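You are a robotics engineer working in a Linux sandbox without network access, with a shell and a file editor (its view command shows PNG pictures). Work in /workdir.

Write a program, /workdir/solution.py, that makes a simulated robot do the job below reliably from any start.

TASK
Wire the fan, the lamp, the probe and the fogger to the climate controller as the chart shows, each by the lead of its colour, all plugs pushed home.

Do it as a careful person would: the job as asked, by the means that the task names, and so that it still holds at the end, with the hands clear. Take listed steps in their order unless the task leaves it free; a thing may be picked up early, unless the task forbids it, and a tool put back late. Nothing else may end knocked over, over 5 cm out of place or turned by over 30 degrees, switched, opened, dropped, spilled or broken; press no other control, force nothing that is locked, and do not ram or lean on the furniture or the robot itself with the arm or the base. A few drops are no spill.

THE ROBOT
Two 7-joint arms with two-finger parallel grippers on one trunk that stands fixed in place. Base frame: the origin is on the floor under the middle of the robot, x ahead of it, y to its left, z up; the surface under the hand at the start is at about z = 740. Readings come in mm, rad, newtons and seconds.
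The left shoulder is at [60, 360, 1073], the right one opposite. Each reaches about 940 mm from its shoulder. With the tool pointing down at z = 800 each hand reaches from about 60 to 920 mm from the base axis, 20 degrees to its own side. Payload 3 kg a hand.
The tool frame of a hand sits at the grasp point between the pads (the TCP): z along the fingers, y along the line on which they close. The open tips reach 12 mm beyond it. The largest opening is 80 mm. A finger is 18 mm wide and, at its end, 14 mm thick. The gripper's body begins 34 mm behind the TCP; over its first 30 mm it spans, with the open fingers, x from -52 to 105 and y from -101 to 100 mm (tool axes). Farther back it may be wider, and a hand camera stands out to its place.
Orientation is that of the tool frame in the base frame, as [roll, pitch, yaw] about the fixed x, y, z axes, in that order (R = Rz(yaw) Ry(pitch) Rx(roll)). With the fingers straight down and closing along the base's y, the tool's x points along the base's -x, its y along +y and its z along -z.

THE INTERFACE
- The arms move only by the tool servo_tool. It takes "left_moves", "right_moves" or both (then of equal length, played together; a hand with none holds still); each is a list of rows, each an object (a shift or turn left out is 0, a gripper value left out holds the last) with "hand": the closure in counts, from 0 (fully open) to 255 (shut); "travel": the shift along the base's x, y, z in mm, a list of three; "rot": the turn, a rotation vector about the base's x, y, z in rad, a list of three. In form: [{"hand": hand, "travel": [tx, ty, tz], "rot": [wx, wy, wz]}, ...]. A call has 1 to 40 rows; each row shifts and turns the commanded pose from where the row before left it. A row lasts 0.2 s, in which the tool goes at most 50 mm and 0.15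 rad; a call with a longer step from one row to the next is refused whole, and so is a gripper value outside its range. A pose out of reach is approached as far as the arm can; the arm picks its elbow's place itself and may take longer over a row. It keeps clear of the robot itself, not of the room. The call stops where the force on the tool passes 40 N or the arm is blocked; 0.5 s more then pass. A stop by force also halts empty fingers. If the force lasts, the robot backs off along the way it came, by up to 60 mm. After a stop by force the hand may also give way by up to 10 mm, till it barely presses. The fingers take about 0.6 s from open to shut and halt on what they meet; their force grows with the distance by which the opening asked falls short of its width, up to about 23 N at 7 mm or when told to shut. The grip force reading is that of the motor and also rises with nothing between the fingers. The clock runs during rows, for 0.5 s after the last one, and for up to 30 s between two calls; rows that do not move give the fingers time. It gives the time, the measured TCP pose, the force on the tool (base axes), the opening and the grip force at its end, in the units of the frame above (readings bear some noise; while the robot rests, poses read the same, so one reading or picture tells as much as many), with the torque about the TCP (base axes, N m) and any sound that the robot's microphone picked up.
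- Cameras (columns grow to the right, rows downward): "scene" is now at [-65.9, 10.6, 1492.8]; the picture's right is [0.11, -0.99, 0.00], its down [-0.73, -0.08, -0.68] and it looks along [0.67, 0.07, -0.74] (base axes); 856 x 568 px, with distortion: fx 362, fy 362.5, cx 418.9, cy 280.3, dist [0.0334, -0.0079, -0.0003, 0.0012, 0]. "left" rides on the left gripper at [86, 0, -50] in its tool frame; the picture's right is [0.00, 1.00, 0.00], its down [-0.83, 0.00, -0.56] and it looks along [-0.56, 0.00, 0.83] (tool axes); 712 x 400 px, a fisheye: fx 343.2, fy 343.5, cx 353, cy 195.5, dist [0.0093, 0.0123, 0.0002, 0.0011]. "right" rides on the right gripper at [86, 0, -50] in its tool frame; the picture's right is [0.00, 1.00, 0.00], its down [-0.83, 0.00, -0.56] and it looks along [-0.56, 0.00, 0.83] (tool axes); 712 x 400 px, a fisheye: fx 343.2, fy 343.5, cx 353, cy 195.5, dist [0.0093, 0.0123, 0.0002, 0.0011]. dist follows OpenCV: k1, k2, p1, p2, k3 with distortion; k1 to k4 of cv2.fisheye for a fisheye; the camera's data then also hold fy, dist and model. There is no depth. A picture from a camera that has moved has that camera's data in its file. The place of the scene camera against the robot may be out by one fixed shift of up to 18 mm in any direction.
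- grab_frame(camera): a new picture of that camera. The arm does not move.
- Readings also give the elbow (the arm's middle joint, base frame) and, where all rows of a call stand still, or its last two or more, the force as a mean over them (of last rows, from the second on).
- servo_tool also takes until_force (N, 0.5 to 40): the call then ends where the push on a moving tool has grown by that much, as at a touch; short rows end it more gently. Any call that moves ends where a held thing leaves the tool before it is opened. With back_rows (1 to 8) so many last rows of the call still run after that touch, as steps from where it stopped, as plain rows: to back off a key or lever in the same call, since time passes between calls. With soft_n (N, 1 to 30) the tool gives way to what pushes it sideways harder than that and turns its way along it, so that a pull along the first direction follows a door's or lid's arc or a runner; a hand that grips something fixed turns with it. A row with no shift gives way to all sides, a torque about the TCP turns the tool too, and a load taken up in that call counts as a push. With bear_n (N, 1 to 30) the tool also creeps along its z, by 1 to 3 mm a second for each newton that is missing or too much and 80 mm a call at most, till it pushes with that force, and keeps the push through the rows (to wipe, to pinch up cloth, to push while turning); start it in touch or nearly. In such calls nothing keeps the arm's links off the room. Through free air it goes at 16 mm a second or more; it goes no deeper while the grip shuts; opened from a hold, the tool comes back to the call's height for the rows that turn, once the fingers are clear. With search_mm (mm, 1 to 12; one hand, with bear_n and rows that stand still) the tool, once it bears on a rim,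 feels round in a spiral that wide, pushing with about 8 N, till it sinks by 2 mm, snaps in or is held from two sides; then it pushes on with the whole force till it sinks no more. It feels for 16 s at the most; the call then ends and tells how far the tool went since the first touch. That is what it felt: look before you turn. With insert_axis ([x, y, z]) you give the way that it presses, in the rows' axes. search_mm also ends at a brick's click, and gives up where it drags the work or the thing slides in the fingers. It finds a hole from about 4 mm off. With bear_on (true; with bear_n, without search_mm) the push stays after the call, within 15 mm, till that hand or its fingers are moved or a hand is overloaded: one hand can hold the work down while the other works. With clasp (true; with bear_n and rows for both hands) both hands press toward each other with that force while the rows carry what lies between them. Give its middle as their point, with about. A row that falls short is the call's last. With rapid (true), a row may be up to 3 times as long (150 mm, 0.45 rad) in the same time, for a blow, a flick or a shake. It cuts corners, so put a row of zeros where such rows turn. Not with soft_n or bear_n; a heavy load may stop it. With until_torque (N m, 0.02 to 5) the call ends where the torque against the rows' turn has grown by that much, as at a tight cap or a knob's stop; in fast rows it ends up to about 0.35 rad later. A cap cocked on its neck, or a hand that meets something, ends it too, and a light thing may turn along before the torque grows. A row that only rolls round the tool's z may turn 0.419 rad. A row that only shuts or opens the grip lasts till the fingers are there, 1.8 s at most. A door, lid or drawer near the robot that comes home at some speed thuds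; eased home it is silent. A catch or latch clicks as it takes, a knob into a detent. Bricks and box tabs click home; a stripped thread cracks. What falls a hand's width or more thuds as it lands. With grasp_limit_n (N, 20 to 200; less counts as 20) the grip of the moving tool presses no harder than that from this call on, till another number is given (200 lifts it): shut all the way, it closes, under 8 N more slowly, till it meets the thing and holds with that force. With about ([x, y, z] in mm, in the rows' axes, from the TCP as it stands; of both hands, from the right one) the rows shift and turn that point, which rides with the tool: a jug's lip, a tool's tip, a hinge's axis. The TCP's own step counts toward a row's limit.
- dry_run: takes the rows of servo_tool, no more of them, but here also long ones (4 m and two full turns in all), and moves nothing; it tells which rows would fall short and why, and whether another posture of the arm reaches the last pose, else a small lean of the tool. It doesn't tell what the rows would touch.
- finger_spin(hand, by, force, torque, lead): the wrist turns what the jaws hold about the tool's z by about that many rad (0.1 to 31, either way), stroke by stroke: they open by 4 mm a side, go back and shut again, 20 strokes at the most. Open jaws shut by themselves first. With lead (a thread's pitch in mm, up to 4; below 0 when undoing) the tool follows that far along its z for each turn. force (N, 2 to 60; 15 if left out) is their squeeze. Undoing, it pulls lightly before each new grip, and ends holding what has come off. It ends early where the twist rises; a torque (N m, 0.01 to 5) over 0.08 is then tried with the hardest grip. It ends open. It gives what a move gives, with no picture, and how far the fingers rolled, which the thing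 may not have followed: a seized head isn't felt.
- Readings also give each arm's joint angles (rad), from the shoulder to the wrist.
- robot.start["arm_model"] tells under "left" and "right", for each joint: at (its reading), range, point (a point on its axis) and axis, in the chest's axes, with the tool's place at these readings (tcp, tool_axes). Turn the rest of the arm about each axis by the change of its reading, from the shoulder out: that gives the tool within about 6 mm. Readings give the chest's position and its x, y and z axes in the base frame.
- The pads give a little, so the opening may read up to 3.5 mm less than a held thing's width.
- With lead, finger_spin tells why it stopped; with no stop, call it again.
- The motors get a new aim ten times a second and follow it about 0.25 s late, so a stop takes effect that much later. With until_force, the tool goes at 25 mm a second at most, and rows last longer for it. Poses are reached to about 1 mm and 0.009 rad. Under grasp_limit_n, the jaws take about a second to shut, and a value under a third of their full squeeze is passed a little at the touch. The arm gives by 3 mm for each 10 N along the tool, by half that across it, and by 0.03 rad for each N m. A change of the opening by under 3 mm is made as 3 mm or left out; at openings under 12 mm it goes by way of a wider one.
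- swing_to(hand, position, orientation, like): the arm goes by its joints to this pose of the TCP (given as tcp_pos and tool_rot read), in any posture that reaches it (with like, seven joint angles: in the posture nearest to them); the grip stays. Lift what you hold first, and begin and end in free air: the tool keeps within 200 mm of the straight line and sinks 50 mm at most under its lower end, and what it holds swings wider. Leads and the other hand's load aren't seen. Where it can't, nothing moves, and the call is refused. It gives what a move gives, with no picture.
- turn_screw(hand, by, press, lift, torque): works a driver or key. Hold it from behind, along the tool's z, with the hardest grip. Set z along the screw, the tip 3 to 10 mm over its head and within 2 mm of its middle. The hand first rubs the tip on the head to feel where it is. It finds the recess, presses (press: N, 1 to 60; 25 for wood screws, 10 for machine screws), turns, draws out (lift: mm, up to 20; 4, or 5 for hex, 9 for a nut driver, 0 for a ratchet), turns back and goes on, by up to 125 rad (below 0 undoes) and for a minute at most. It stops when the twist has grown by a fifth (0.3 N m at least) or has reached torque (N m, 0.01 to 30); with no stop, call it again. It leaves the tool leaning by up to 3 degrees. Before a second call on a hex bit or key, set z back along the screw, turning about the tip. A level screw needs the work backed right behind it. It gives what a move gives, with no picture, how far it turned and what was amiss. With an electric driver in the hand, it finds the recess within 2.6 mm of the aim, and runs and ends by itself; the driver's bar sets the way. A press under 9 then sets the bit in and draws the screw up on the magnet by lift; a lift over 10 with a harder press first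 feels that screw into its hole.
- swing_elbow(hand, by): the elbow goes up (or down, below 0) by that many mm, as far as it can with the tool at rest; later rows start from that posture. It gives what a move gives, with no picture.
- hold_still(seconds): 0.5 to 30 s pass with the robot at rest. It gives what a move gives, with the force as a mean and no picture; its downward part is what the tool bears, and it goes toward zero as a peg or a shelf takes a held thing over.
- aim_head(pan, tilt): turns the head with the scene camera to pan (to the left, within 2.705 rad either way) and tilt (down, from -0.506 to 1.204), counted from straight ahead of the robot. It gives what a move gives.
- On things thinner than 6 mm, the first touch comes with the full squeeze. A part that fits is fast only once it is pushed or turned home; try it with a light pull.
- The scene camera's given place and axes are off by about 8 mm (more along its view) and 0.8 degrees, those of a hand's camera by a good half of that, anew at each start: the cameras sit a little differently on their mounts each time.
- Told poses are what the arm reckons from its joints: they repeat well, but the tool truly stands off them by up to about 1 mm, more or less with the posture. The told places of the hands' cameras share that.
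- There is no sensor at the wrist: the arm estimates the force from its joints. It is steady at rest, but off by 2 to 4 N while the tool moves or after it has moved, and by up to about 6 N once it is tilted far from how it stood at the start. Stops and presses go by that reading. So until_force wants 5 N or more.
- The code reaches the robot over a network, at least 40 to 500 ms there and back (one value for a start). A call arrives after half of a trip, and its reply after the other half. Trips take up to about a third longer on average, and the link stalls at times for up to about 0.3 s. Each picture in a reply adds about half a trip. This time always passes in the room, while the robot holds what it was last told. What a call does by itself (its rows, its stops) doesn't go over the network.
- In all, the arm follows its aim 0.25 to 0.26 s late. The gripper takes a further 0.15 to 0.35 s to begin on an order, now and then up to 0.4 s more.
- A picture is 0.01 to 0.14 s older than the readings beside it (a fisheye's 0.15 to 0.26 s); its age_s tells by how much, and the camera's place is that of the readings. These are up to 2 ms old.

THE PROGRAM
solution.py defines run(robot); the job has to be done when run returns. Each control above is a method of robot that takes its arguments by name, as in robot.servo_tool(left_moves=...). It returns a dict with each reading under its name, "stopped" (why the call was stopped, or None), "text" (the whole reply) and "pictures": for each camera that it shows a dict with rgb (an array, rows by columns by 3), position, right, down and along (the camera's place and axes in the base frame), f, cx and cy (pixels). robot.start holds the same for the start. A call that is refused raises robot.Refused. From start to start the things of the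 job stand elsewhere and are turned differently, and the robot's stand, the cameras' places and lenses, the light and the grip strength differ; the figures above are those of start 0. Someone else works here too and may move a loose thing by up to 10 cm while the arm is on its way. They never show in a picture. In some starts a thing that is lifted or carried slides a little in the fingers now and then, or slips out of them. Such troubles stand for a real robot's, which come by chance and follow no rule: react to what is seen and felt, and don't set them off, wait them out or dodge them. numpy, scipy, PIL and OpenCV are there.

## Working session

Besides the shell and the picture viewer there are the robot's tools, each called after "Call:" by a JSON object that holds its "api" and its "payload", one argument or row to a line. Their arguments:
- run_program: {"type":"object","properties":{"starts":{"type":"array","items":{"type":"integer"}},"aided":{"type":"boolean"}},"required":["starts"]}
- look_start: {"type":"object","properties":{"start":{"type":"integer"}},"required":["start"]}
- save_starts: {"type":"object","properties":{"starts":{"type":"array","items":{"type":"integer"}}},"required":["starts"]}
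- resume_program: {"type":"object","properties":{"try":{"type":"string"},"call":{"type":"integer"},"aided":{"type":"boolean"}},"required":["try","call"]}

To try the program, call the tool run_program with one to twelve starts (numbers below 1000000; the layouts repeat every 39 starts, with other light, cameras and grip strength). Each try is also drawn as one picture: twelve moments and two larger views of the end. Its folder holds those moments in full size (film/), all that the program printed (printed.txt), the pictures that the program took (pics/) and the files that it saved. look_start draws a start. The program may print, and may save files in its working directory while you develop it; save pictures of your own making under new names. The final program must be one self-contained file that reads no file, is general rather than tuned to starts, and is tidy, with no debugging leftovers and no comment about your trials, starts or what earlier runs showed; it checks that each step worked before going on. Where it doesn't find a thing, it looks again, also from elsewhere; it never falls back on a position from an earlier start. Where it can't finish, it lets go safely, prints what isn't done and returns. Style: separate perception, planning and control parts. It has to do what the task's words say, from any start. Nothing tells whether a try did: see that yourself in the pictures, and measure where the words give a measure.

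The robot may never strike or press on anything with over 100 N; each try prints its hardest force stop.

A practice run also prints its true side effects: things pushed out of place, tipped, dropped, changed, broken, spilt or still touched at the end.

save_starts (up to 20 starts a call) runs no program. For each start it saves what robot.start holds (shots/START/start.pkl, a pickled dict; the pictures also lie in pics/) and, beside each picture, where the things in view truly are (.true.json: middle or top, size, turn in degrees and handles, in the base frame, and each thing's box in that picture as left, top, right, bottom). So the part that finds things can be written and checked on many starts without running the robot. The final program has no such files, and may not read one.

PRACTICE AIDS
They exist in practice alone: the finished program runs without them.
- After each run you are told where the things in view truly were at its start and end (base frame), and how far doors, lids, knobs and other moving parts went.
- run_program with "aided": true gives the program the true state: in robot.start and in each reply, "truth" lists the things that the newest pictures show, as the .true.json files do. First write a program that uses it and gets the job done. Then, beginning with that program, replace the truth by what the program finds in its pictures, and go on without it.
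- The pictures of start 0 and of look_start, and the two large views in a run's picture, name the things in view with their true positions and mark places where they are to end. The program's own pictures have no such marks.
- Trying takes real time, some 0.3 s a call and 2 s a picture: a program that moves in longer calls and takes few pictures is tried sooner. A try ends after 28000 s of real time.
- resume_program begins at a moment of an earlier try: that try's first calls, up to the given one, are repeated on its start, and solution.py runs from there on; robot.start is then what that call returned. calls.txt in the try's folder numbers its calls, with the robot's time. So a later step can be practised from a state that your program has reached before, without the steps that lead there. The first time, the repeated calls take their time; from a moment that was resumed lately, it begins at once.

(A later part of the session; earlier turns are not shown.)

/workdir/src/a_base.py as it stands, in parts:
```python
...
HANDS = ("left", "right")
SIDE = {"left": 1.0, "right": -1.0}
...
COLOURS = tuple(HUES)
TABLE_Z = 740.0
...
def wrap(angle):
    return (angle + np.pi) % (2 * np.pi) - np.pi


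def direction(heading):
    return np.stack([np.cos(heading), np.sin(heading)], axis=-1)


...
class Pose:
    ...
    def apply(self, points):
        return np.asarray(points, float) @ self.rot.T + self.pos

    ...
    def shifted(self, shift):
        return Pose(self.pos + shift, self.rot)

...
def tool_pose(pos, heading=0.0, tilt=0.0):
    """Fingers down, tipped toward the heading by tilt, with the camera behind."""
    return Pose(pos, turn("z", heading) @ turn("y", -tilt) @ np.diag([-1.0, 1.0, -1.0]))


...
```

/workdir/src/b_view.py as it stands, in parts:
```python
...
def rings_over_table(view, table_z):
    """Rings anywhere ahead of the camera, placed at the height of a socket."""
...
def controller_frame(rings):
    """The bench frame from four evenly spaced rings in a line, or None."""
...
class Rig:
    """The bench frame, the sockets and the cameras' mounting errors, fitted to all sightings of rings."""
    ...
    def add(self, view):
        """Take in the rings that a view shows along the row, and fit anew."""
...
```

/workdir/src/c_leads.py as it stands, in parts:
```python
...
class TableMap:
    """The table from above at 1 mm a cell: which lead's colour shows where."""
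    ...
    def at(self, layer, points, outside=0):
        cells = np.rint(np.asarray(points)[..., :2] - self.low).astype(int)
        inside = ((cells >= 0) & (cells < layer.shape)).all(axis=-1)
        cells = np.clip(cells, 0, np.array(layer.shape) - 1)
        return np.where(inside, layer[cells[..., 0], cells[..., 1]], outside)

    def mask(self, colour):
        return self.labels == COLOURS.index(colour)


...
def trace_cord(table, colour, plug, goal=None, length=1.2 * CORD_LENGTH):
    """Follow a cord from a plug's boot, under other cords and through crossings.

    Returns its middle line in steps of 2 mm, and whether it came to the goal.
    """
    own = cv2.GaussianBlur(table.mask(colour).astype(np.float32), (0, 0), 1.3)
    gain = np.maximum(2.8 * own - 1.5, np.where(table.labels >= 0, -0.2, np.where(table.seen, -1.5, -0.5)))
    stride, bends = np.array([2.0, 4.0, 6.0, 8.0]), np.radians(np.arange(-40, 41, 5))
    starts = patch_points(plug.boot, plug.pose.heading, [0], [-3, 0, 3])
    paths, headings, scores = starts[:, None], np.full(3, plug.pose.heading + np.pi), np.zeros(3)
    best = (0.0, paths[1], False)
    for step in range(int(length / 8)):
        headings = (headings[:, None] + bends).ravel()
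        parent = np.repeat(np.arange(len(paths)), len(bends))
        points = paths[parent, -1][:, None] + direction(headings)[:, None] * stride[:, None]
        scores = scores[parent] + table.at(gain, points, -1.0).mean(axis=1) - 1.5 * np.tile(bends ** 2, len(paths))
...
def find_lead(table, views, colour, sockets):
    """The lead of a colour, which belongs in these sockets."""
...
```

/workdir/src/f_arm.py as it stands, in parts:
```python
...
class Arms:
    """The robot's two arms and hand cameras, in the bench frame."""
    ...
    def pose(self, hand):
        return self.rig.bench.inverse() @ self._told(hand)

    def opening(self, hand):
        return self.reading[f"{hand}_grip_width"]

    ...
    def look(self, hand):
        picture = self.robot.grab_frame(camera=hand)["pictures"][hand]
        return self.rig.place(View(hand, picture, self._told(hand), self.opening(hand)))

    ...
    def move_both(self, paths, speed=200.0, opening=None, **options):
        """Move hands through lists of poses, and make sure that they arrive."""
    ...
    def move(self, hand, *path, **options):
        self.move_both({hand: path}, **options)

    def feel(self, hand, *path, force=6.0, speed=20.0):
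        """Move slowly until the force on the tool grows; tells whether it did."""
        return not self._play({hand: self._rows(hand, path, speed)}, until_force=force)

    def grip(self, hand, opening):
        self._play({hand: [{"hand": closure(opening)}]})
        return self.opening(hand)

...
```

```bash
cd /workdir && cat src/f_arm.py && cat dev/survey_test.py && cat dev/off.py && cat dev/t4.py && cat dev/m.py
```

```text
# --------------------------------------------------------------------------
# Control: arms and cameras
# --------------------------------------------------------------------------

class Arms:
    """The robot's two arms and hand cameras, in the bench frame."""

    def __init__(self, robot, rig):
        self.robot, self.rig, self.reading = robot, rig, robot.start
        chest = Pose(robot.start["chest position"], np.array(robot.start["chest axes"]).T)
        self.kinematics = {hand: Kinematics(robot.start["arm_model"][hand], chest) for hand in HANDS}

    def _told(self, hand):
        return Pose(self.reading[f"{hand}_tcp_pos"], turn("xyz", self.reading[f"{hand}_tool_rot"]))

    def pose(self, hand):
        return self.rig.bench.inverse() @ self._told(hand)

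    def opening(self, hand):
        return self.reading[f"{hand}_grip_width"]

    def margin(self, hand, *poses):
        return min(self.kinematics[hand].margin(self.rig.bench @ pose) for pose in poses)

    def heard(self):
        return " ".join(line for line in self.reading["text"].splitlines() if line.startswith("heard"))

    def look(self, hand):
        picture = self.robot.grab_frame(camera=hand)["pictures"][hand]
        return self.rig.place(View(hand, picture, self._told(hand), self.opening(hand)))

    def _rows(self, hand, path, speed):
        rows, here = [], self.pose(hand)
        for there in path:
            travel = self.rig.bench.rot @ (there.pos - here.pos)
            rot = self.rig.bench.rot @ rotation_vector(there.rot @ here.rot.T)
            count = int(max(np.linalg.norm(travel) / (0.2 * speed), np.linalg.norm(rot) / 0.12)) + 1
            rows += [{"travel": list(travel / count), "rot": list(rot / count)} for _ in range(count)]
            here = there
        return rows

    def _play(self, rows, **options):
        """Play rows for one or both hands; tells whether they ran to their end."""
        length = max(len(part) for part in rows.values())
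        rows = {hand: part + [{}] * (length - len(part)) for hand, part in rows.items()}
        for first in range(0, length, 40):
            calls = {f"{hand}_moves": part[first:first + 40] for hand, part in rows.items()}
            try:
                self.reading = self.robot.servo_tool(**calls, **options)
            except self.robot.Refused as refusal:
                raise Trouble(f"a move was refused: {refusal}") from refusal
            if self.reading["stopped"]:
                return False
        return True

    def move_both(self, paths, speed=200.0, opening=None, **options):
        """Move hands through lists of poses, and make sure that they arrive."""
        rows = {hand: self._rows(hand, path, speed) + [{}] for hand, path in paths.items()}
        if opening is not None:
            for part in rows.values():
                part[0] = {**part[0], "hand": closure(opening)}
        if not self._play(rows, **options):
            raise Trouble(self.reading["stopped"])
        for hand, path in paths.items():
            distance, angle = self.pose(hand).gap(path[-1])
            if distance > 6.0 or angle > 0.06:
                raise Trouble(f"the {hand} hand fell short by {distance:.0f} mm and {angle:.2f} rad")

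    def move(self, hand, *path, **options):
        self.move_both({hand: path}, **options)

    def feel(self, hand, *path, force=6.0, speed=20.0):
        """Move slowly until the force on the tool grows; tells whether it did."""
        return not self._play({hand: self._rows(hand, path, speed)}, until_force=force)

    def grip(self, hand, opening):
        self._play({hand: [{"hand": closure(opening)}]})
        return self.opening(hand)

    def press(self, hand, force, search=None):
        """Push toward the devices with a force, feeling round for a hole if search is given."""
        options = {} if search is None else {"search_mm": search}
        self._play({hand: [{}] * 4}, bear_n=force, insert_axis=list(self.rig.bench.rot[:, 0]), **options)

    def untwist(self, hand, pose):
        """Go to a pose in free air by the joints, into the plain posture."""
        target = self.rig.bench @ pose
        joints = self.kinematics[hand].posture(target)
        options = {} if joints is None else {"like": list(joints)}
        try:
            self.reading = self.robot.swing_to(hand=hand, position=list(target.pos), **options,
                                               orientation=list(Rotation.from_matrix(target.rot).as_euler("xyz")))
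        except self.robot.Refused as refusal:
            raise Trouble(f"a swing was refused: {refusal}") from refusal

    def twisted(self, hand):
        return np.abs(np.array(self.reading[f"{hand}_joint angles"])[[2, 4]]).max() > 1.2


def closure(opening):
    return int(round(255 * (1 - opening / FULL_OPENING)))

import pickle
np.set_printoptions(precision=1,suppress=True,linewidth=200)
def flat(v): return {k:((x.pos,x.rot) if isinstance(x,Pose) else x) for k,x in v.__dict__.items() if k!='balanced'}
def run(robot):
    rig=Rig(); arms=Arms(robot,rig)
    arms.move_both({h:[tool_pose([500,SIDE[h]*200,910],0,np.radians(15))] for h in HANDS})
    views=[arms.look(h) for h in HANDS]
    fr=[controller_frame(rings_over_table(v,TABLE_Z)) for v in views]
    print([(f.pos,np.degrees(f.heading)) if f else None for f in fr])
    rig.bench=[f for f in fr if f][0]
    for v in views: rig.add(v)
    for x,y,z,hd,t in ((-150,170,130,0,15),(-110,240,100,0,28),(-90,150,150,-35,0),(-120,190,130,35,15)):
        arms.move_both({h:[tool_pose([x,SIDE[h]*y,z],SIDE[h]*np.radians(hd),np.radians(t))] for h in HANDS})
        for h in HANDS: views.append(arms.look(h)); rig.add(views[-1])
    arms.move_both({h:[tool_pose([-150,SIDE[h]*200,300],0,np.radians(-15))] for h in HANDS})
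    tl={h:arms._told(h) for h in HANDS}
    ov=[robot.grab_frame(camera=h) for h in HANDS]
    arms.move_both({'right':[tool_pose([-300,-450,300])],'left':[tool_pose([-150,30,300],0,np.radians(45))]})
    cv=arms.look('left')
    pickle.dump({'views':[flat(v) for v in views+[cv]],'ov':[flat(rig.place(View(h,o['pictures'][h],tl[h],80))) for h,o in zip(HANDS,ov)],'truth':sum([o['truth'] for o in ov],[]),'bench':(rig.bench.pos,rig.bench.rot),'sockets':[s.pos for s in rig.sockets()]},open('survey.pkl','wb'))
    so=rig.sockets(); print('labels',read_labels(so,views)); print('chart',read_chart(cv))
    print(rig.bench.pos,np.degrees(rig.bench.heading),[(m.pos,np.degrees(rotation_vector(m.rot))) for m in rig.mounts.values()])
    print(' '.join(f'{s.port}{s.pos}' for s in sorted(so,key=lambda s:-s.pos[1])))
    print([(len(i),round(float(np.abs(v.project(np.array(rig.points)[i])-p).max()),1)) for v,i,p in rig.sightings])
import json,glob,os,pickle,sys,time
src=''.join(open(f).read() for f in sorted(glob.glob('/workdir/src/*.py')))
exec(compile(src,'src','exec'))
np.set_printoptions(precision=1,suppress=True,linewidth=200)
def loadview(path,opening=80):
    path=path.replace('.png',''); d=json.load(open(path+'.json')); d['rgb']=cv2.imread(path+'.png')[:,:,::-1].copy()
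    R=Rotation.from_matrix(np.array([d['right'],d['down'],d['along']]).T).as_matrix()
    M=Pose([86,0,-50],Rotation.from_matrix(np.array([[0,1,0],[-.827,0,-.562],[-.562,0,.827]]).T).as_matrix())
    return View('left' if 'left' in os.path.basename(path) else 'right',d,Pose(d['position'],R)@M.inverse(),opening)
def save(im,name='a',sc=1):
    im=np.clip(im,0,255).astype(np.uint8)
    if im.ndim==3: im=im[:,:,::-1]
    cv2.imwrite(f'/workdir/view/{name}.png',cv2.resize(im,None,fx=sc,fy=sc,interpolation=cv2.INTER_LINEAR if sc>=1 else cv2.INTER_AREA))

def unflat(d):
    v=View.__new__(View)
    for k,x in d.items(): setattr(v,k,Pose(*x) if isinstance(x,tuple) else x)
    v.balanced=white_balance(v.rgb); return v
PAL=np.array([[220,40,40],[230,190,20],[30,150,60],[40,80,220],[200,200,200]])
def draw(table,leads,sc=1):
    im=PAL[table.labels].astype(np.uint8); im[~table.seen]=120
    im=cv2.resize(im,None,fx=sc,fy=sc,interpolation=cv2.INTER_NEAREST)
    px=lambda p:((np.asarray(p)[...,:2]-table.low+.5)[...,::-1]*sc).round().astype(np.int32)
    for l in leads:
        if len(l.cord): cv2.polylines(im,[px(l.cord)],False,(0,0,0) if l.whole else (255,0,255),1)
        for p in l.plugs: cv2.polylines(im,[px(p.pose.apply([[-14,-7,0],[14,-7,0],[24,0,0],[14,7,0],[-14,7,0]]))],True,(255,255,255) if p.socket else (0,0,0),1)
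    return im[::-1,::-1]
exec(open('/workdir/dev/off.py').read())
ims=[];raw=[]
for s in (0,4,14,20):
    d=pickle.load(open(f'/workdir/runs/011_start{s}/survey.pkl','rb')); views=[unflat(v) for v in d['ov']]; bench=Pose(*d['bench'])
    t=time.time(); table=TableMap(views,(-420,-520),(90,520)); t1=time.time()
    leads=[find_lead(table,views,c,[Socket(p,True) for p in d['sockets']]) for c in COLOURS]; print(s,round(t1-t,1),round(time.time()-t1,1))
    for l in leads:
        e=[]
        for p in l.plugs:
            q=bench@p.pose; off=2 if l.colour=='green' else 0
            tr=min((t for t in d['truth'] if t['name']==l.colour+' plug'),key=lambda t:np.linalg.norm(t['centre']-q.pos))
            e.append(np.r_[((q.apply([off,0,0])-tr['centre'])@q.rot)[:2],np.degrees(wrap(q.heading-np.radians(tr['yaw']+90))),fit_lying_plug(nearest_view(views,p.pose),l.colour,p.pose)[1]*100])
        print(' ',l.colour,l.whole,len(l.cord)*2,l.under,*e)
    ims.append(draw(table,leads))
    if s in(0,14):
        for v in (views[1],unflat(d['views'][-1])):
            im=v.rgb.copy(); g=np.stack(np.meshgrid(np.arange(712.),np.arange(400.)),-1)
            for c in finger_blocks(v.opening): cv2.polylines(im,[cv2.convexHull(v.project(v.gripper.apply(c)).astype(np.int32))],True,(255,0,255),1)
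            raw.append(im)
save(np.vstack([np.hstack(ims[:2]),np.hstack(ims[2:])]),'a',.9); save(np.vstack([np.hstack(raw[:2]),np.hstack(raw[2:])]),'b')
import sys, cv2, numpy as np
# usage: m.py out cols scale files...
out,cols,sc=sys.argv[1],int(sys.argv[2]),float(sys.argv[3])
ims=[]
for f in sys.argv[4:]:
    im=cv2.imread(f); im=cv2.resize(im,None,fx=sc,fy=sc,interpolation=cv2.INTER_CUBIC if sc>1 else cv2.INTER_AREA)
    cv2.putText(im,f.split('/')[-1][:-4],(5,18),0,0.6,(255,0,255),2); ims.append(im)
H=max(i.shape[0] for i in ims);W=max(i.shape[1] for i in ims)
ims=[cv2.copyMakeBorder(i,0,H-i.shape[0],0,W-i.shape[1],0) for i in ims]
while len(ims)%cols: ims.append(np.zeros_like(ims[0]))
cv2.imwrite(out,np.vstack([np.hstack(ims[k:k+cols]) for k in range(0,len(ims),cols)]))
```

```bash
cd /workdir && python dev/t4.py && nproc && free -g && ls runs shots/0 shots/0/pics
```

```text
0 0.4 2.0
  red True 402 {'blue'} [ 0.1 -0.4  4.  70. ] [ 0.1 -0.1  5.7 64. ]
  yellow True 402 set() [-0.7  2.9 -3.8 66. ] [-0.5  1.5 -2.8 59.2]
  green False 450 {'yellow'} [-1.3  2.5  5.  75. ] [-2.1  1.1 -7.7 60.4]
  blue True 402 set() [-0.3 -0.1  0.8 83.3] [ 0.1  0.   6.  52. ]
4 0.4 1.7
  red True 402 set() [-0.5 -1.5  3.4 72.9] [-0.5  1.4 22.9 54.2]
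  yellow True 402 {'red'} [-2.2 -0.6  3.1 79.6] [-0.5  1.4  0.9 76.5]
  green True 402 set() [-2.4 -0.1 -3.2 71.4] [-2.9 -0.2  7.  60.4]
  blue True 402 set() [-0.6 -1.3  1.6 77.1] [-0.1 -1.3 -5.1 64. ]
14 0.3 2.0
  red True 402 {'blue'} [-0.5 -1.9  4.6 70. ] [-2.2 -2.8 -5.3 62. ]
  yellow True 402 {'red'} [-3.5 -0.2 -1.3 78.8] [-1.8 -0.4 -3.8 64. ]
  green False 450 set() [-1.5 -1.   2.2 77.6] [-1.5 -1.   5.4 56. ]
  blue True 410 set() [-1.8 -1.7 -1.6 79.2] [-0.9 -1.4  2.6 64. ]
20 0.3 1.9
  red True 402 set() [-1.  -0.4 -4.6 70. ] [-0.4 -1.8  5.1 62.5]
  yellow True 402 {'red'} [ 0.7 -1.   2.8 76. ] [-0.4 -1.5 -4.7 66. ]
  green True 402 set() [-0.8 -0.5  0.7 81.2] [ 0.3 -1.4 -6.4 54. ]
  blue True 402 set() [-0.2 -1.5 -3.5 69.4] [-0.4 -0.6  3.  72. ]
2
               total        used        free      shared  buff/cache   available
Mem:               3           0           3           0           0           3
Swap:              0           0           0
runs:
002_start1
004_start0
005_start0
006_start0
007_start0
008_start0
009_start0
010_start0
010_start14
010_start20
010_start4
011_start0
011_start14
011_start20
011_start4

shots/0:
pics
start.pkl

shots/0/pics:
000_left.json
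000_left.png
000_left.true.json
000_right.json
000_right.png
000_right.true.json
000_scene.json
000_scene.png
000_scene.true.json
```

View /workdir/start0/pics/000_scene.png

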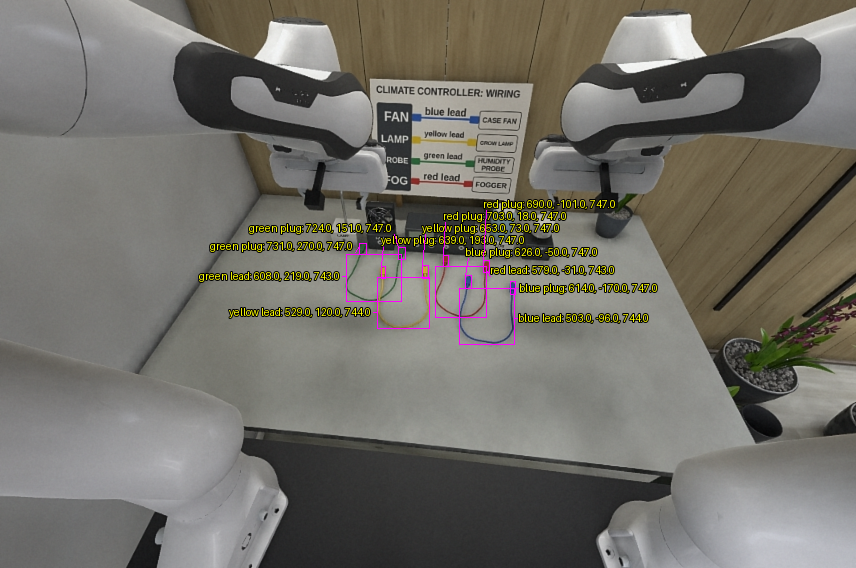

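View /workdir/view/a.png

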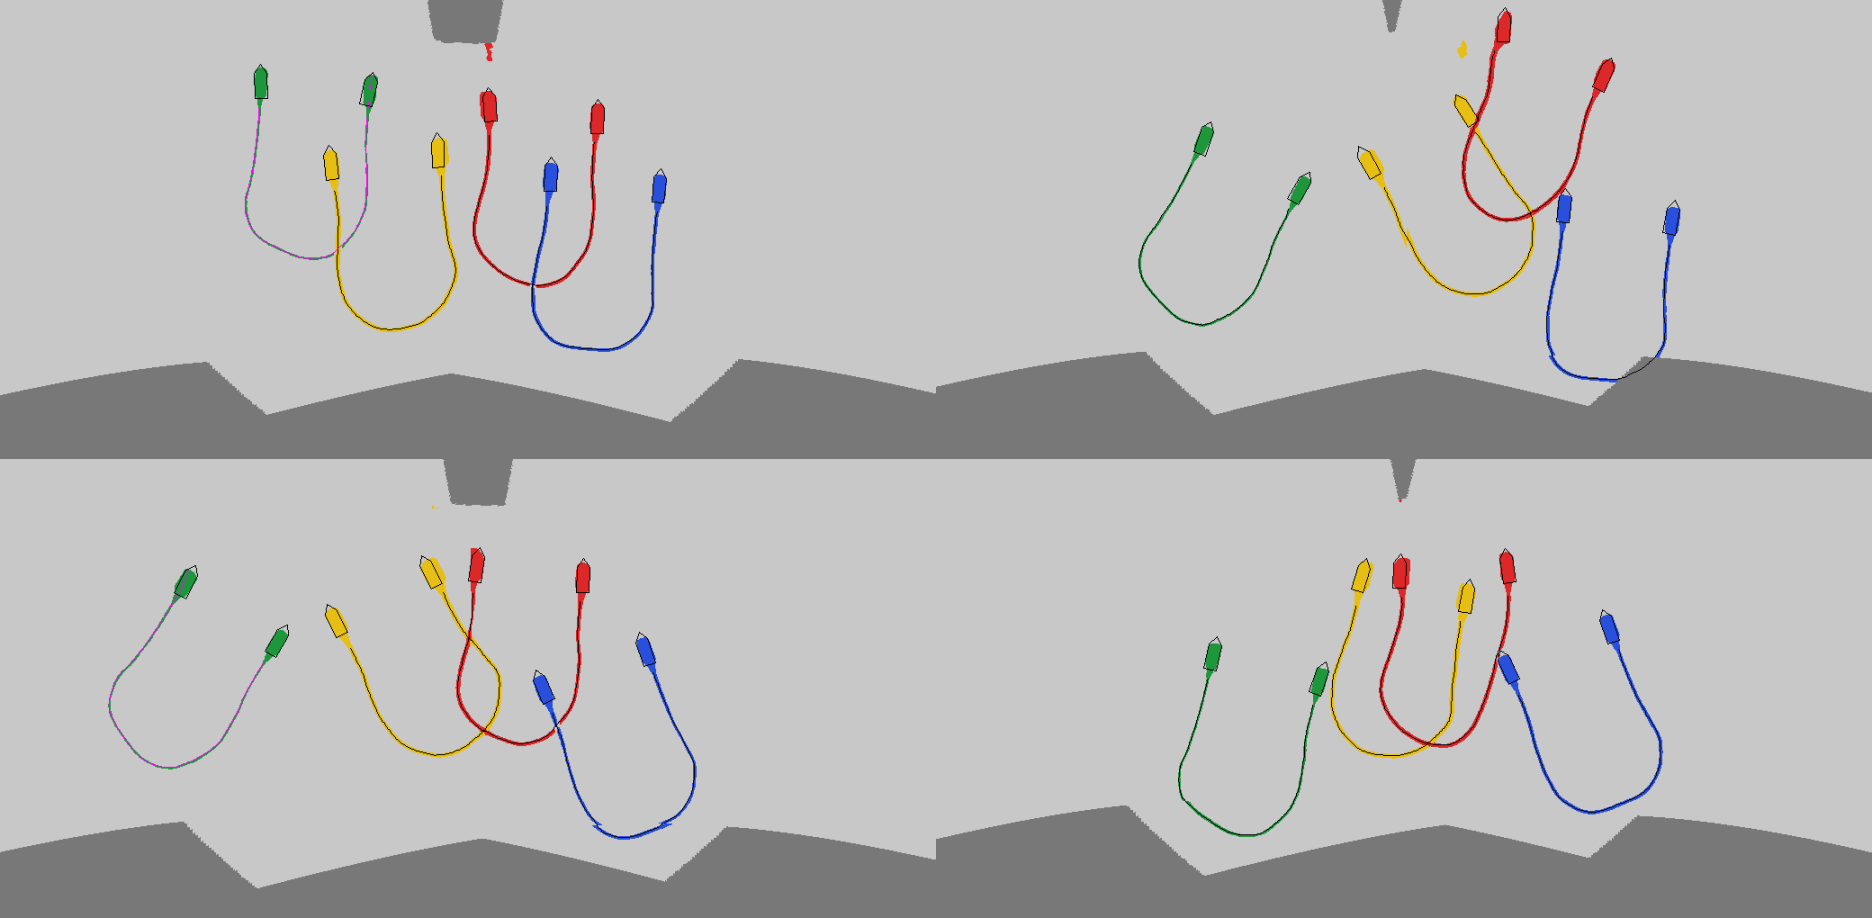

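View /workdir/view/b.png

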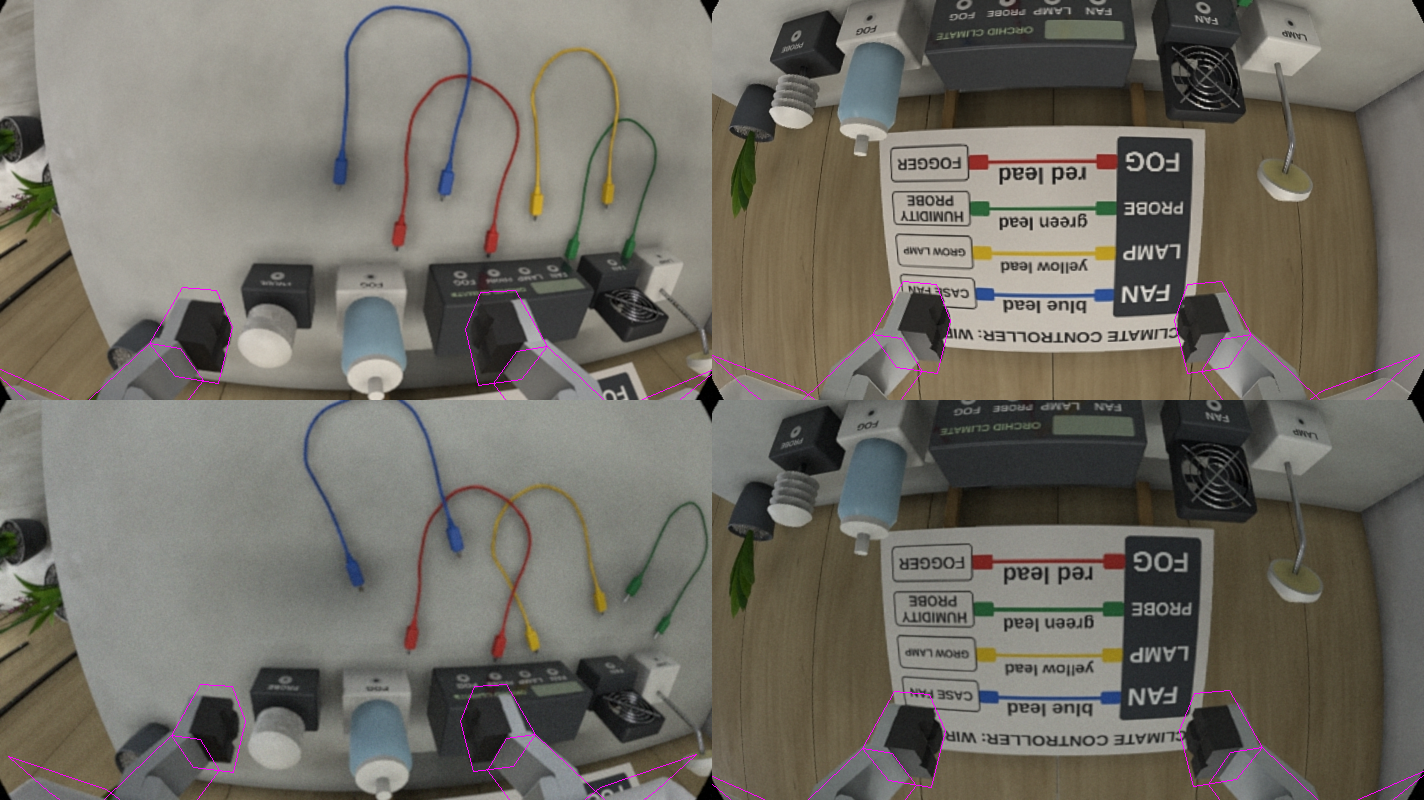

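```bash
cd /workdir && python - <<'E'
import re
p='src/c_leads.py'; s=open(p).read()
s=s.replace("""    gain = np.maximum(2.8 * own - 1.5, np.where(table.labels >= 0, -0.2, np.where(table.seen, -1.5, -0.5)))
""","""    gain = np.maximum(np.minimum(6 * own, 2.0 + 0.8 * own) - 1.5,
                      np.where(table.labels >= 0, -0.2, np.where(table.seen, -1.5, -0.5)))
""")
open(p,'w').write(s)
E
python dev/t4.py
cat > dev/dbg.py <<'E'

import pickle, time
np.set_printoptions(precision=1,suppress=True,linewidth=200)
def flat(v): return {k:((x.pos,x.rot) if isinstance(x,Pose) else x) for k,x in v.__dict__.items() if k!='balanced'}
PAL=np.array([[220,40,40],[230,190,20],[30,150,60],[40,80,220],[200,200,200]])
def draw(table,leads,sc=1):
    im=PAL[table.labels].astype(np.uint8); im[~table.seen]=120
    im=cv2.resize(im,None,fx=sc,fy=sc,interpolation=cv2.INTER_NEAREST)
    px=lambda p:((np.asarray(p)[...,:2]-table.low+.5)[...,::-1]*sc).round().astype(np.int32)
    cv2.polylines(im,[px([[0,-320],[0,320]])],False,(90,90,90),1)
    for l in leads:
        if len(l.cord): cv2.polylines(im,[px(l.cord)],False,(0,0,0) if l.whole else (255,0,255),1)
        for p in l.plugs: cv2.polylines(im,[px(p.pose.apply([[-14,-7,0],[14,-7,0],[24,0,0],[14,7,0],[-14,7,0]]))],True,(255,255,255) if p.socket else (0,0,0),1)
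    return np.ascontiguousarray(im[::-1,::-1])
E
cat > dev/carry_test.py <<'E'
def run(robot):
    rig=Rig(); arms=Arms(robot,rig)
    arms.move_both({h:[tool_pose([500,SIDE[h]*200,910],0,np.radians(15))] for h in HANDS})
    views=[arms.look(h) for h in HANDS]
    rig.bench=[f for f in [controller_frame(rings_over_table(v,TABLE_Z)) for v in views] if f][0]
    for v in views: rig.add(v)
    for x,y,z,hd,t in ((-150,170,130,0,15),(-110,240,100,0,28),(-90,150,150,-35,0),(-120,190,130,35,15)):
        arms.move_both({h:[tool_pose([x,SIDE[h]*y,z],SIDE[h]*np.radians(hd),np.radians(t))] for h in HANDS})
        for h in HANDS: views.append(arms.look(h)); rig.add(views[-1])
    park={h:tool_pose([-280,SIDE[h]*400,300],0,np.radians(-15)) for h in HANDS}
    n=[0]
    def overview():
        arms.move_both({h:[tool_pose([-150,SIDE[h]*200,300],0,np.radians(-15))] for h in HANDS},opening=80)
        vs=[arms.look(h) for h in HANDS]
        arms.move_both({h:[park[h]] for h in HANDS})
        vs+=[arms.look(h) for h in HANDS]
        table=TableMap(vs,(-500,-620),(90,600))
        leads={c:find_lead(table,vs,c,[]) for c in COLOURS}
        cv2.imwrite(f'map{n[0]:02d}.png',draw(table,leads.values())[:,:,::-1]); n[0]+=1
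        return leads
    leads=overview()
    for colour,hand,y in (('blue','right',-430),('red','right',-130),('yellow','right',-280),('green','left',130),('green','left',430)):
        lead=leads[colour]; 
        if not lead.whole: print(colour,'not whole'); continue
        i=len(lead.cord)//2; p=lead.cord[i]; d=lead.cord[i+5]-lead.cord[i-5]; h=np.arctan2(d[1],d[0])
        if np.sin(h)*SIDE[hand]>0: h=wrap(h+np.pi)
        h1=-SIDE[hand]*np.pi/2
        arms.move(hand,tool_pose([*p,200],h),tool_pose([*p,80],h),opening=24)
        v=arms.look(hand); t=TableMap([v],p-50,p+50); own=cv2.GaussianBlur(t.mask(colour).astype(np.float32),(0,0),1.5)
        sh=np.arange(-12,12,.5)[:,None]*direction(h+np.pi/2); sc=t.at(own,lead.cord[i-8:i+9]+sh[:,None]).mean(axis=1); p=p+sh[sc.argmax()]
        arms.move(hand,tool_pose([*p,24],h),speed=100)
        t=arms.feel(hand,tool_pose([*p,8],h)); z=arms.pose(hand).pos[2]
        arms.move(hand,arms.pose(hand).shifted([0,0,1]))
        w=arms.grip(hand,0); print(colour,'shift',sh[sc.argmax()],'touch',t,round(z,1),'w',w)
        mid=(lead.plugs[0].xy+lead.plugs[1].xy)/2; R=np.linalg.norm(mid-p)
        arc=lambda m,u,h,angs,R:[tool_pose([*(m+u*R*np.cos(a)),13+R*np.sin(a)],h) for a in np.radians(angs)]
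        u=(p-mid)/R
        up=arc(mid,u,h,[15,30,45,60,75],R)
        arms.move(hand,*up,up[-1].shifted([0,0,250-up[-1].pos[2]]),speed=100)
        tg=np.array([-100.,y])
        arms.move(hand,tool_pose([*tg,250],h1),speed=100)
        robot.hold_still(seconds=1.0)
        robot.grab_frame(camera='scene'); print(' w',arms.opening(hand))
        arms.move(hand,tool_pose([*(tg-[10,0]),215],h1),*arc(tg-[20,0],np.array([-1.,0]),h1,[75,60,45,30,15,0.5],185),speed=80)
        arms.grip(hand,24)
        arms.move(hand,arms.pose(hand).shifted([0,0,60]),arms.pose(hand).shifted([0,0,200]))
        leads=overview()
        l=leads[colour]; print(' ->',l.whole,[(q.xy,round(np.degrees(q.pose.heading))) for q in l.plugs])
E
cat src/a_base.py src/b_view.py src/c_leads.py src/d_kin.py src/f_arm.py dev/dbg.py dev/carry_test.py > solution.py
```

```text
0 0.4 1.8
  red True 402 {'blue'} [ 0.1 -0.4  4.  70. ] [ 0.1 -0.1  5.7 64. ]
  yellow True 402 set() [-0.7  2.9 -3.8 66. ] [-0.5  1.5 -2.8 59.2]
  green True 402 {'yellow'} [-1.3  2.5  5.  75. ] [-2.1  1.1 -7.7 60.4]
  blue True 402 set() [-0.3 -0.1  0.8 83.3] [ 0.1  0.   6.  52. ]
4 0.3 1.7
  red True 402 set() [-0.5 -1.5  3.4 72.9] [-0.5  1.4 22.9 54.2]
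  yellow True 402 {'red'} [-2.2 -0.6  3.1 79.6] [-0.5  1.4  0.9 76.5]
  green True 402 set() [-2.4 -0.1 -3.2 71.4] [-2.9 -0.2  7.  60.4]
  blue True 402 set() [-0.6 -1.3  1.6 77.1] [-0.1 -1.3 -5.1 64. ]
14 0.3 1.7
  red True 402 {'blue'} [-0.5 -1.9  4.6 70. ] [-2.2 -2.8 -5.3 62. ]
  yellow True 402 {'red'} [-3.5 -0.2 -1.3 78.8] [-1.8 -0.4 -3.8 64. ]
  green True 402 set() [-1.5 -1.   2.2 77.6] [-1.5 -1.   5.4 56. ]
  blue True 410 set() [-1.8 -1.7 -1.6 79.2] [-0.9 -1.4  2.6 64. ]
20 0.3 1.8
  red True 402 set() [-1.  -0.4 -4.6 70. ] [-0.4 -1.8  5.1 62.5]
  yellow True 402 {'red'} [ 0.7 -1.   2.8 76. ] [-0.4 -1.5 -4.7 66. ]
  green True 402 set() [-0.8 -0.5  0.7 81.2] [ 0.3 -1.4 -6.4 54. ]
  blue True 402 set() [-0.2 -1.5 -3.5 69.4] [-0.4 -0.6  3.  72. ]
```

Call:
{"api": "run_program", "payload": {
  "starts": [0,14]
}}

```text
start 0: the program ran to its end; ended at 226 s after 116 calls; force stops 1, the hardest at 40 N; side effects: none; picture: runs/012_start0/film.png
truly, at the start (base frame, mm): blue lead middle [503.0, -96.0, 744.0]; blue plug middle [626.0, -50.0, 747.0], turned -97.0 degrees; blue plug middle [614.0, -170.0, 747.0], turned -96.0 degrees; yellow lead middle [529.0, 120.0, 744.0]; yellow plug middle [639.0, 193.0, 747.0], turned -81.0 degrees; yellow plug middle [653.0, 73.0, 747.0], turned -84.0 degrees; green lead middle [608.0, 219.0, 743.0]; green plug middle [731.0, 270.0, 747.0], turned -94.0 degrees; green plug middle [724.0, 151.0, 747.0], turned -94.0 degrees; red lead middle [579.0, -31.0, 743.0]; red plug middle [703.0, 18.0, 747.0], turned -91.0 degrees; red plug middle [690.0, -101.0, 747.0], turned -96.0 degrees
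truly, at the end (base frame, mm): blue lead middle [496.0, -380.0, 743.0]; blue plug middle [612.0, -339.0, 747.0], turned -102.0 degrees; blue plug middle [613.0, -424.0, 747.0], turned -79.0 degrees; yellow lead middle [496.0, -238.0, 743.0]; yellow plug middle [611.0, -193.0, 747.0], turned -102.0 degrees; yellow plug middle [614.0, -281.0, 747.0], turned -80.0 degrees; green lead middle [494.0, 472.0, 743.0]; green plug middle [609.0, 519.0, 747.0], turned -100.0 degrees; green plug middle [617.0, 433.0, 747.0], turned -76.0 degrees; red lead middle [496.0, -81.0, 743.0]; red plug middle [609.0, -39.0, 747.0], turned -100.0 degrees; red plug middle [615.0, -122.0, 747.0], turned -78.0 degrees
blue shift [-0.5  0. ] touch True 12.2 w 3.0
 w 3.0
 -> True [(array([-124.2, -386.4]), -21), (array([-123.2, -469.9]), 3)]
red shift [-0.  0.] touch True 12.4 w 3.3
 w 3.0
 -> True [(array([-120.5, -168.5]), 12), (array([-126.3,  -81.2]), -6)]
yellow shift [-1.5 -0.3] touch True 12.3 w 3.0
 w 3.0
 -> True [(array([-124.8, -239.2]), -12), (array([-121.5, -328.3]), 8)]
green shift [ 1.  -0.2] touch True 12.2 w 3.0
 w 3.0
 -> True [(array([-130.6,  181.2]), -8), (array([-119.2,   88.4]), 14)]
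green shift [ 0. -0.] touch True 12.3 w 3.0
 w 3.0
 -> True [(array([-129.2,  474.7]), -1), (array([-120.8,  388.6]), 22)]

start 14: the program ran to its end; ended at 214 s after 116 calls; force stops 0; side effects: none; picture: runs/012_start14/film.png
truly, at the start (base frame, mm): blue lead middle [477.0, -145.0, 743.0]; blue plug middle [567.0, -48.0, 747.0], turned -70.0 degrees; blue plug middle [609.0, -161.0, 747.0], turned -70.0 degrees; yellow lead middle [568.0, 73.0, 743.0]; yellow plug middle [643.0, 182.0, 747.0], turned -61.0 degrees; yellow plug middle [698.0, 77.0, 747.0], turned -62.0 degrees; green lead middle [555.0, 362.0, 743.0]; green plug middle [689.0, 347.0, 747.0], turned -123.0 degrees; green plug middle [623.0, 246.0, 747.0], turned -123.0 degrees; red lead middle [580.0, -19.0, 745.0]; red plug middle [704.0, 27.0, 747.0], turned -94.0 degrees; red plug middle [689.0, -92.0, 747.0], turned -96.0 degrees
truly, at the end (base frame, mm): blue lead middle [494.0, -388.0, 743.0]; blue plug middle [610.0, -347.0, 747.0], turned -101.0 degrees; blue plug middle [611.0, -431.0, 747.0], turned -80.0 degrees; yellow lead middle [494.0, -238.0, 743.0]; yellow plug middle [611.0, -196.0, 747.0], turned -103.0 degrees; yellow plug middle [609.0, -284.0, 747.0], turned -80.0 degrees; green lead middle [494.0, 466.0, 743.0]; green plug middle [608.0, 512.0, 747.0], turned -100.0 degrees; green plug middle [619.0, 424.0, 747.0], turned -78.0 degrees; red lead middle [493.0, -89.0, 743.0]; red plug middle [607.0, -50.0, 747.0], turned -103.0 degrees; red plug middle [611.0, -133.0, 747.0], turned -78.0 degrees
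blue shift [-0. -0.] touch True 12.0 w 2.8
 w 2.3
 -> True [(array([-123.8, -470.5]), 3), (array([-125.1, -386.7]), -22)]
red shift [-0.5  0.1] touch True 12.0 w 2.3
 w 2.3
 -> True [(array([-124.1, -171.8]), 12), (array([-127.2,  -78.8]), -8)]
yellow shift [-0.4 -0.2] touch True 12.0 w 2.5
 w 2.5
 -> True [(array([-124.3, -234. ]), -13), (array([-125.4, -322.1]), 7)]
green shift [-0.8  0.6] touch True 12.3 w 2.8
 w 2.5
 -> True [(array([-124.7,  168.9]), -15), (array([-123.8,   81.4]), 9)]
green shift [ 1.  -0.2] touch True 12.3 w 2.5
 w 2.5
 -> True [(array([-130.2,  473.9]), -3), (array([-118.2,  386.8]), 22)]
```

```bash
cd /workdir && python dev/m.py view/a.png 3 0.5 runs/012_start0/map0*.png; grep -n -i -B2 -A2 "40" runs/012_start0/calls.txt | grep -i stop | head; head -30 runs/012_start0/calls.txt | cut -c1-220
```

```text
1 1.9 s servo_tool
2 2.1 s grab_frame
3 2.6 s grab_frame
4 5.1 s servo_tool
5 5.4 s grab_frame
6 5.9 s grab_frame
7 7.9 s servo_tool
8 8.2 s grab_frame
9 8.7 s grab_frame
10 11.3 s servo_tool
11 11.6 s grab_frame
12 12.1 s grab_frame
13 15.6 s servo_tool
14 15.9 s grab_frame
15 16.4 s grab_frame
16 19.1 s servo_tool
17 19.3 s grab_frame
18 19.7 s grab_frame
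19 22.0 s servo_tool
20 22.3 s grab_frame
21 22.7 s grab_frame
22 29.7 s servo_tool
23 30.0 s grab_frame
24 31.7 s servo_tool
25 33.6 s servo_tool
26 34.8 s servo_tool
27 36.2 s servo_tool
28 40.7 s servo_tool
29 44.7 s servo_tool
30 46.5 s hold_still
```

View /workdir/runs/012_start0/film.png

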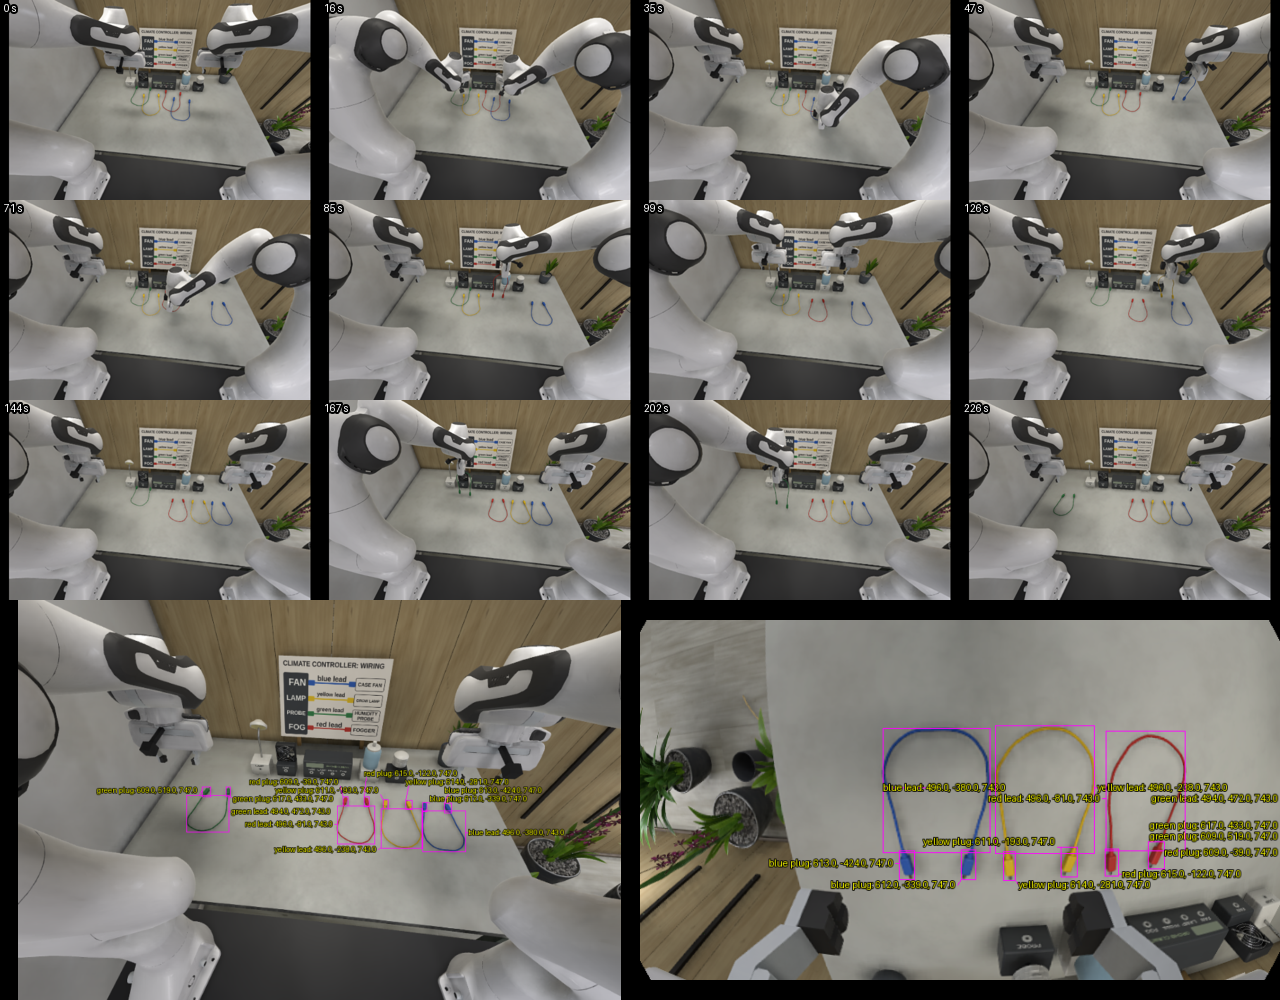

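```bash
cd /workdir && cat >> dev/dbg.py <<'E'

class Logged:
    def __init__(s,r): s.r=r; s.start=r.start; s.Refused=r.Refused; s.n=0; s.f=open('log.txt','w'); s.truth={}
    def __getattr__(s,name):
        def call(**k):
            s.n+=1
            o=getattr(s.r,name)(**k)
            if name=='grab_frame':
                s.truth=o.get('truth',[]); print(s.n,'grab',k['camera'],file=s.f); return o
            opt={a:(len(b) if 'moves' in a else b) for a,b in k.items() if a!='insert_axis'}
            hs=[h for h in HANDS if h+'_moves' in k or k.get('hand')==h]
            extra=[l for l in o['text'].splitlines() if not l.startswith(('left_','right_','clock','chest','head '))]
            print(s.n,round(o['clock'],1),name,opt,*[(o[h+'_tcp_pos'],o[h+'_ft_force'],o[h+'_grip_width']) for h in hs],'STOP '+str(o['stopped']) if o['stopped'] else '',' | '.join(extra),file=s.f,flush=True)
            return o
        return call
E
cat > dev/cam_test.py <<'E'
def run(robot):
    robot=Logged(robot); rig=Rig(); arms=Arms(robot,rig)
    for t in (0,28,32,36,40,45):
        p=[640,-400]
        arms.move('right',tool_pose([*p,900],0,np.radians(t)),tool_pose([*p,795],0,np.radians(t)),opening=24)
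        f=arms.feel('right',tool_pose([*p,745],0,np.radians(t)),force=8)
        print(t,f,arms.pose('right').pos,arms.reading['right_ft_force'],arms.reading['right_torque'])
        if t==28: robot.aim_head(pan=-0.5,tilt=0.8); robot.grab_frame(camera='scene')
        if t==28:
            arms.move('left',tool_pose([600,100,900],-1.2,0.4),tool_pose([600,-100,790],-1.5,0.5)); arms.look('left')
        arms.move('right',arms.pose('right').shifted([0,0,30]))
    print(arms.reading['text'])
E
cat src/a_base.py src/b_view.py src/c_leads.py src/d_kin.py src/f_arm.py dev/dbg.py dev/cam_test.py > solution.py
```

```text
(no output)
```

Call:
{"api": "run_program", "payload": {
  "starts": [0]
}}

```text
start 0: the program crashed; ended at 37 s after 17 calls; force stops 1, the hardest at 40 N; side effects: none; picture: runs/013_start0/film.png
truly, at the start (base frame, mm): blue lead middle [503.0, -96.0, 744.0]; blue plug middle [626.0, -50.0, 747.0], turned -97.0 degrees; blue plug middle [614.0, -170.0, 747.0], turned -96.0 degrees; yellow lead middle [529.0, 120.0, 744.0]; yellow plug middle [639.0, 193.0, 747.0], turned -81.0 degrees; yellow plug middle [653.0, 73.0, 747.0], turned -84.0 degrees; green lead middle [608.0, 219.0, 743.0]; green plug middle [731.0, 270.0, 747.0], turned -94.0 degrees; green plug middle [724.0, 151.0, 747.0], turned -94.0 degrees; red lead middle [579.0, -31.0, 743.0]; red plug middle [703.0, 18.0, 747.0], turned -91.0 degrees; red plug middle [690.0, -101.0, 747.0], turned -96.0 degrees
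truly, at the end (base frame, mm): blue lead middle [503.0, -96.0, 744.0]; blue plug middle [626.0, -50.0, 747.0], turned -97.0 degrees; blue plug middle [614.0, -170.0, 747.0], turned -96.0 degrees; yellow lead middle [529.0, 120.0, 744.0]; yellow plug middle [639.0, 193.0, 747.0], turned -81.0 degrees; yellow plug middle [653.0, 73.0, 747.0], turned -84.0 degrees; green lead middle [608.0, 219.0, 743.0]; green plug middle [731.0, 270.0, 747.0], turned -94.0 degrees; green plug middle [724.0, 151.0, 747.0], turned -94.0 degrees; red lead middle [579.0, -31.0, 743.0]; red plug middle [690.0, -101.0, 747.0], turned -96.0 degrees; stock orchid middle [886.0, -484.0, 858.0], turned -70.0 degrees
0 True [ 639.4 -400.5  752.2] [-3.1, -0.4, 3.9] [0.13, -0.13, 0.09]
28 True [ 640.6 -400.8  754.9] [-0.7, 0.3, 3.1] [-0.08, 0.08, 0.03]
32 True [ 639.  -399.1  754.9] [0.2, -1.4, 2.8] [0.05, 0.19, 0.22]
36 True [ 639.5 -400.3  756.3] [0.0, -0.8, 5.6] [0.04, 0.53, 0.11]
Traceback (most recent call last):
  File "solution.py", line 883, in run
    arms.move('right',tool_pose([*p,900],0,np.radians(t)),tool_pose([*p,795],0,np.radians(t)),opening=24)
    ~~~~~~~~~^^^^^^^^^^^^^^^^^^^^^^^^^^^^^^^^^^^^^^^^^^^^^^^^^^^^^^^^^^^^^^^^^^^^^^^^^^^^^^^^^^^^^^^^^^^^
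  File "solution.py", line 817, in move
    self.move_both({hand: path}, **options)
    ~~~~~~~~~~~~~~^^^^^^^^^^^^^^^^^^^^^^^^^
  File "solution.py", line 814, in move_both
    raise Trouble(f"the {hand} hand fell short by {distance:.0f} mm and {angle:.2f} rad")
<run_path>.Trouble: the right hand fell short by 8 mm and 0.01 rad
```

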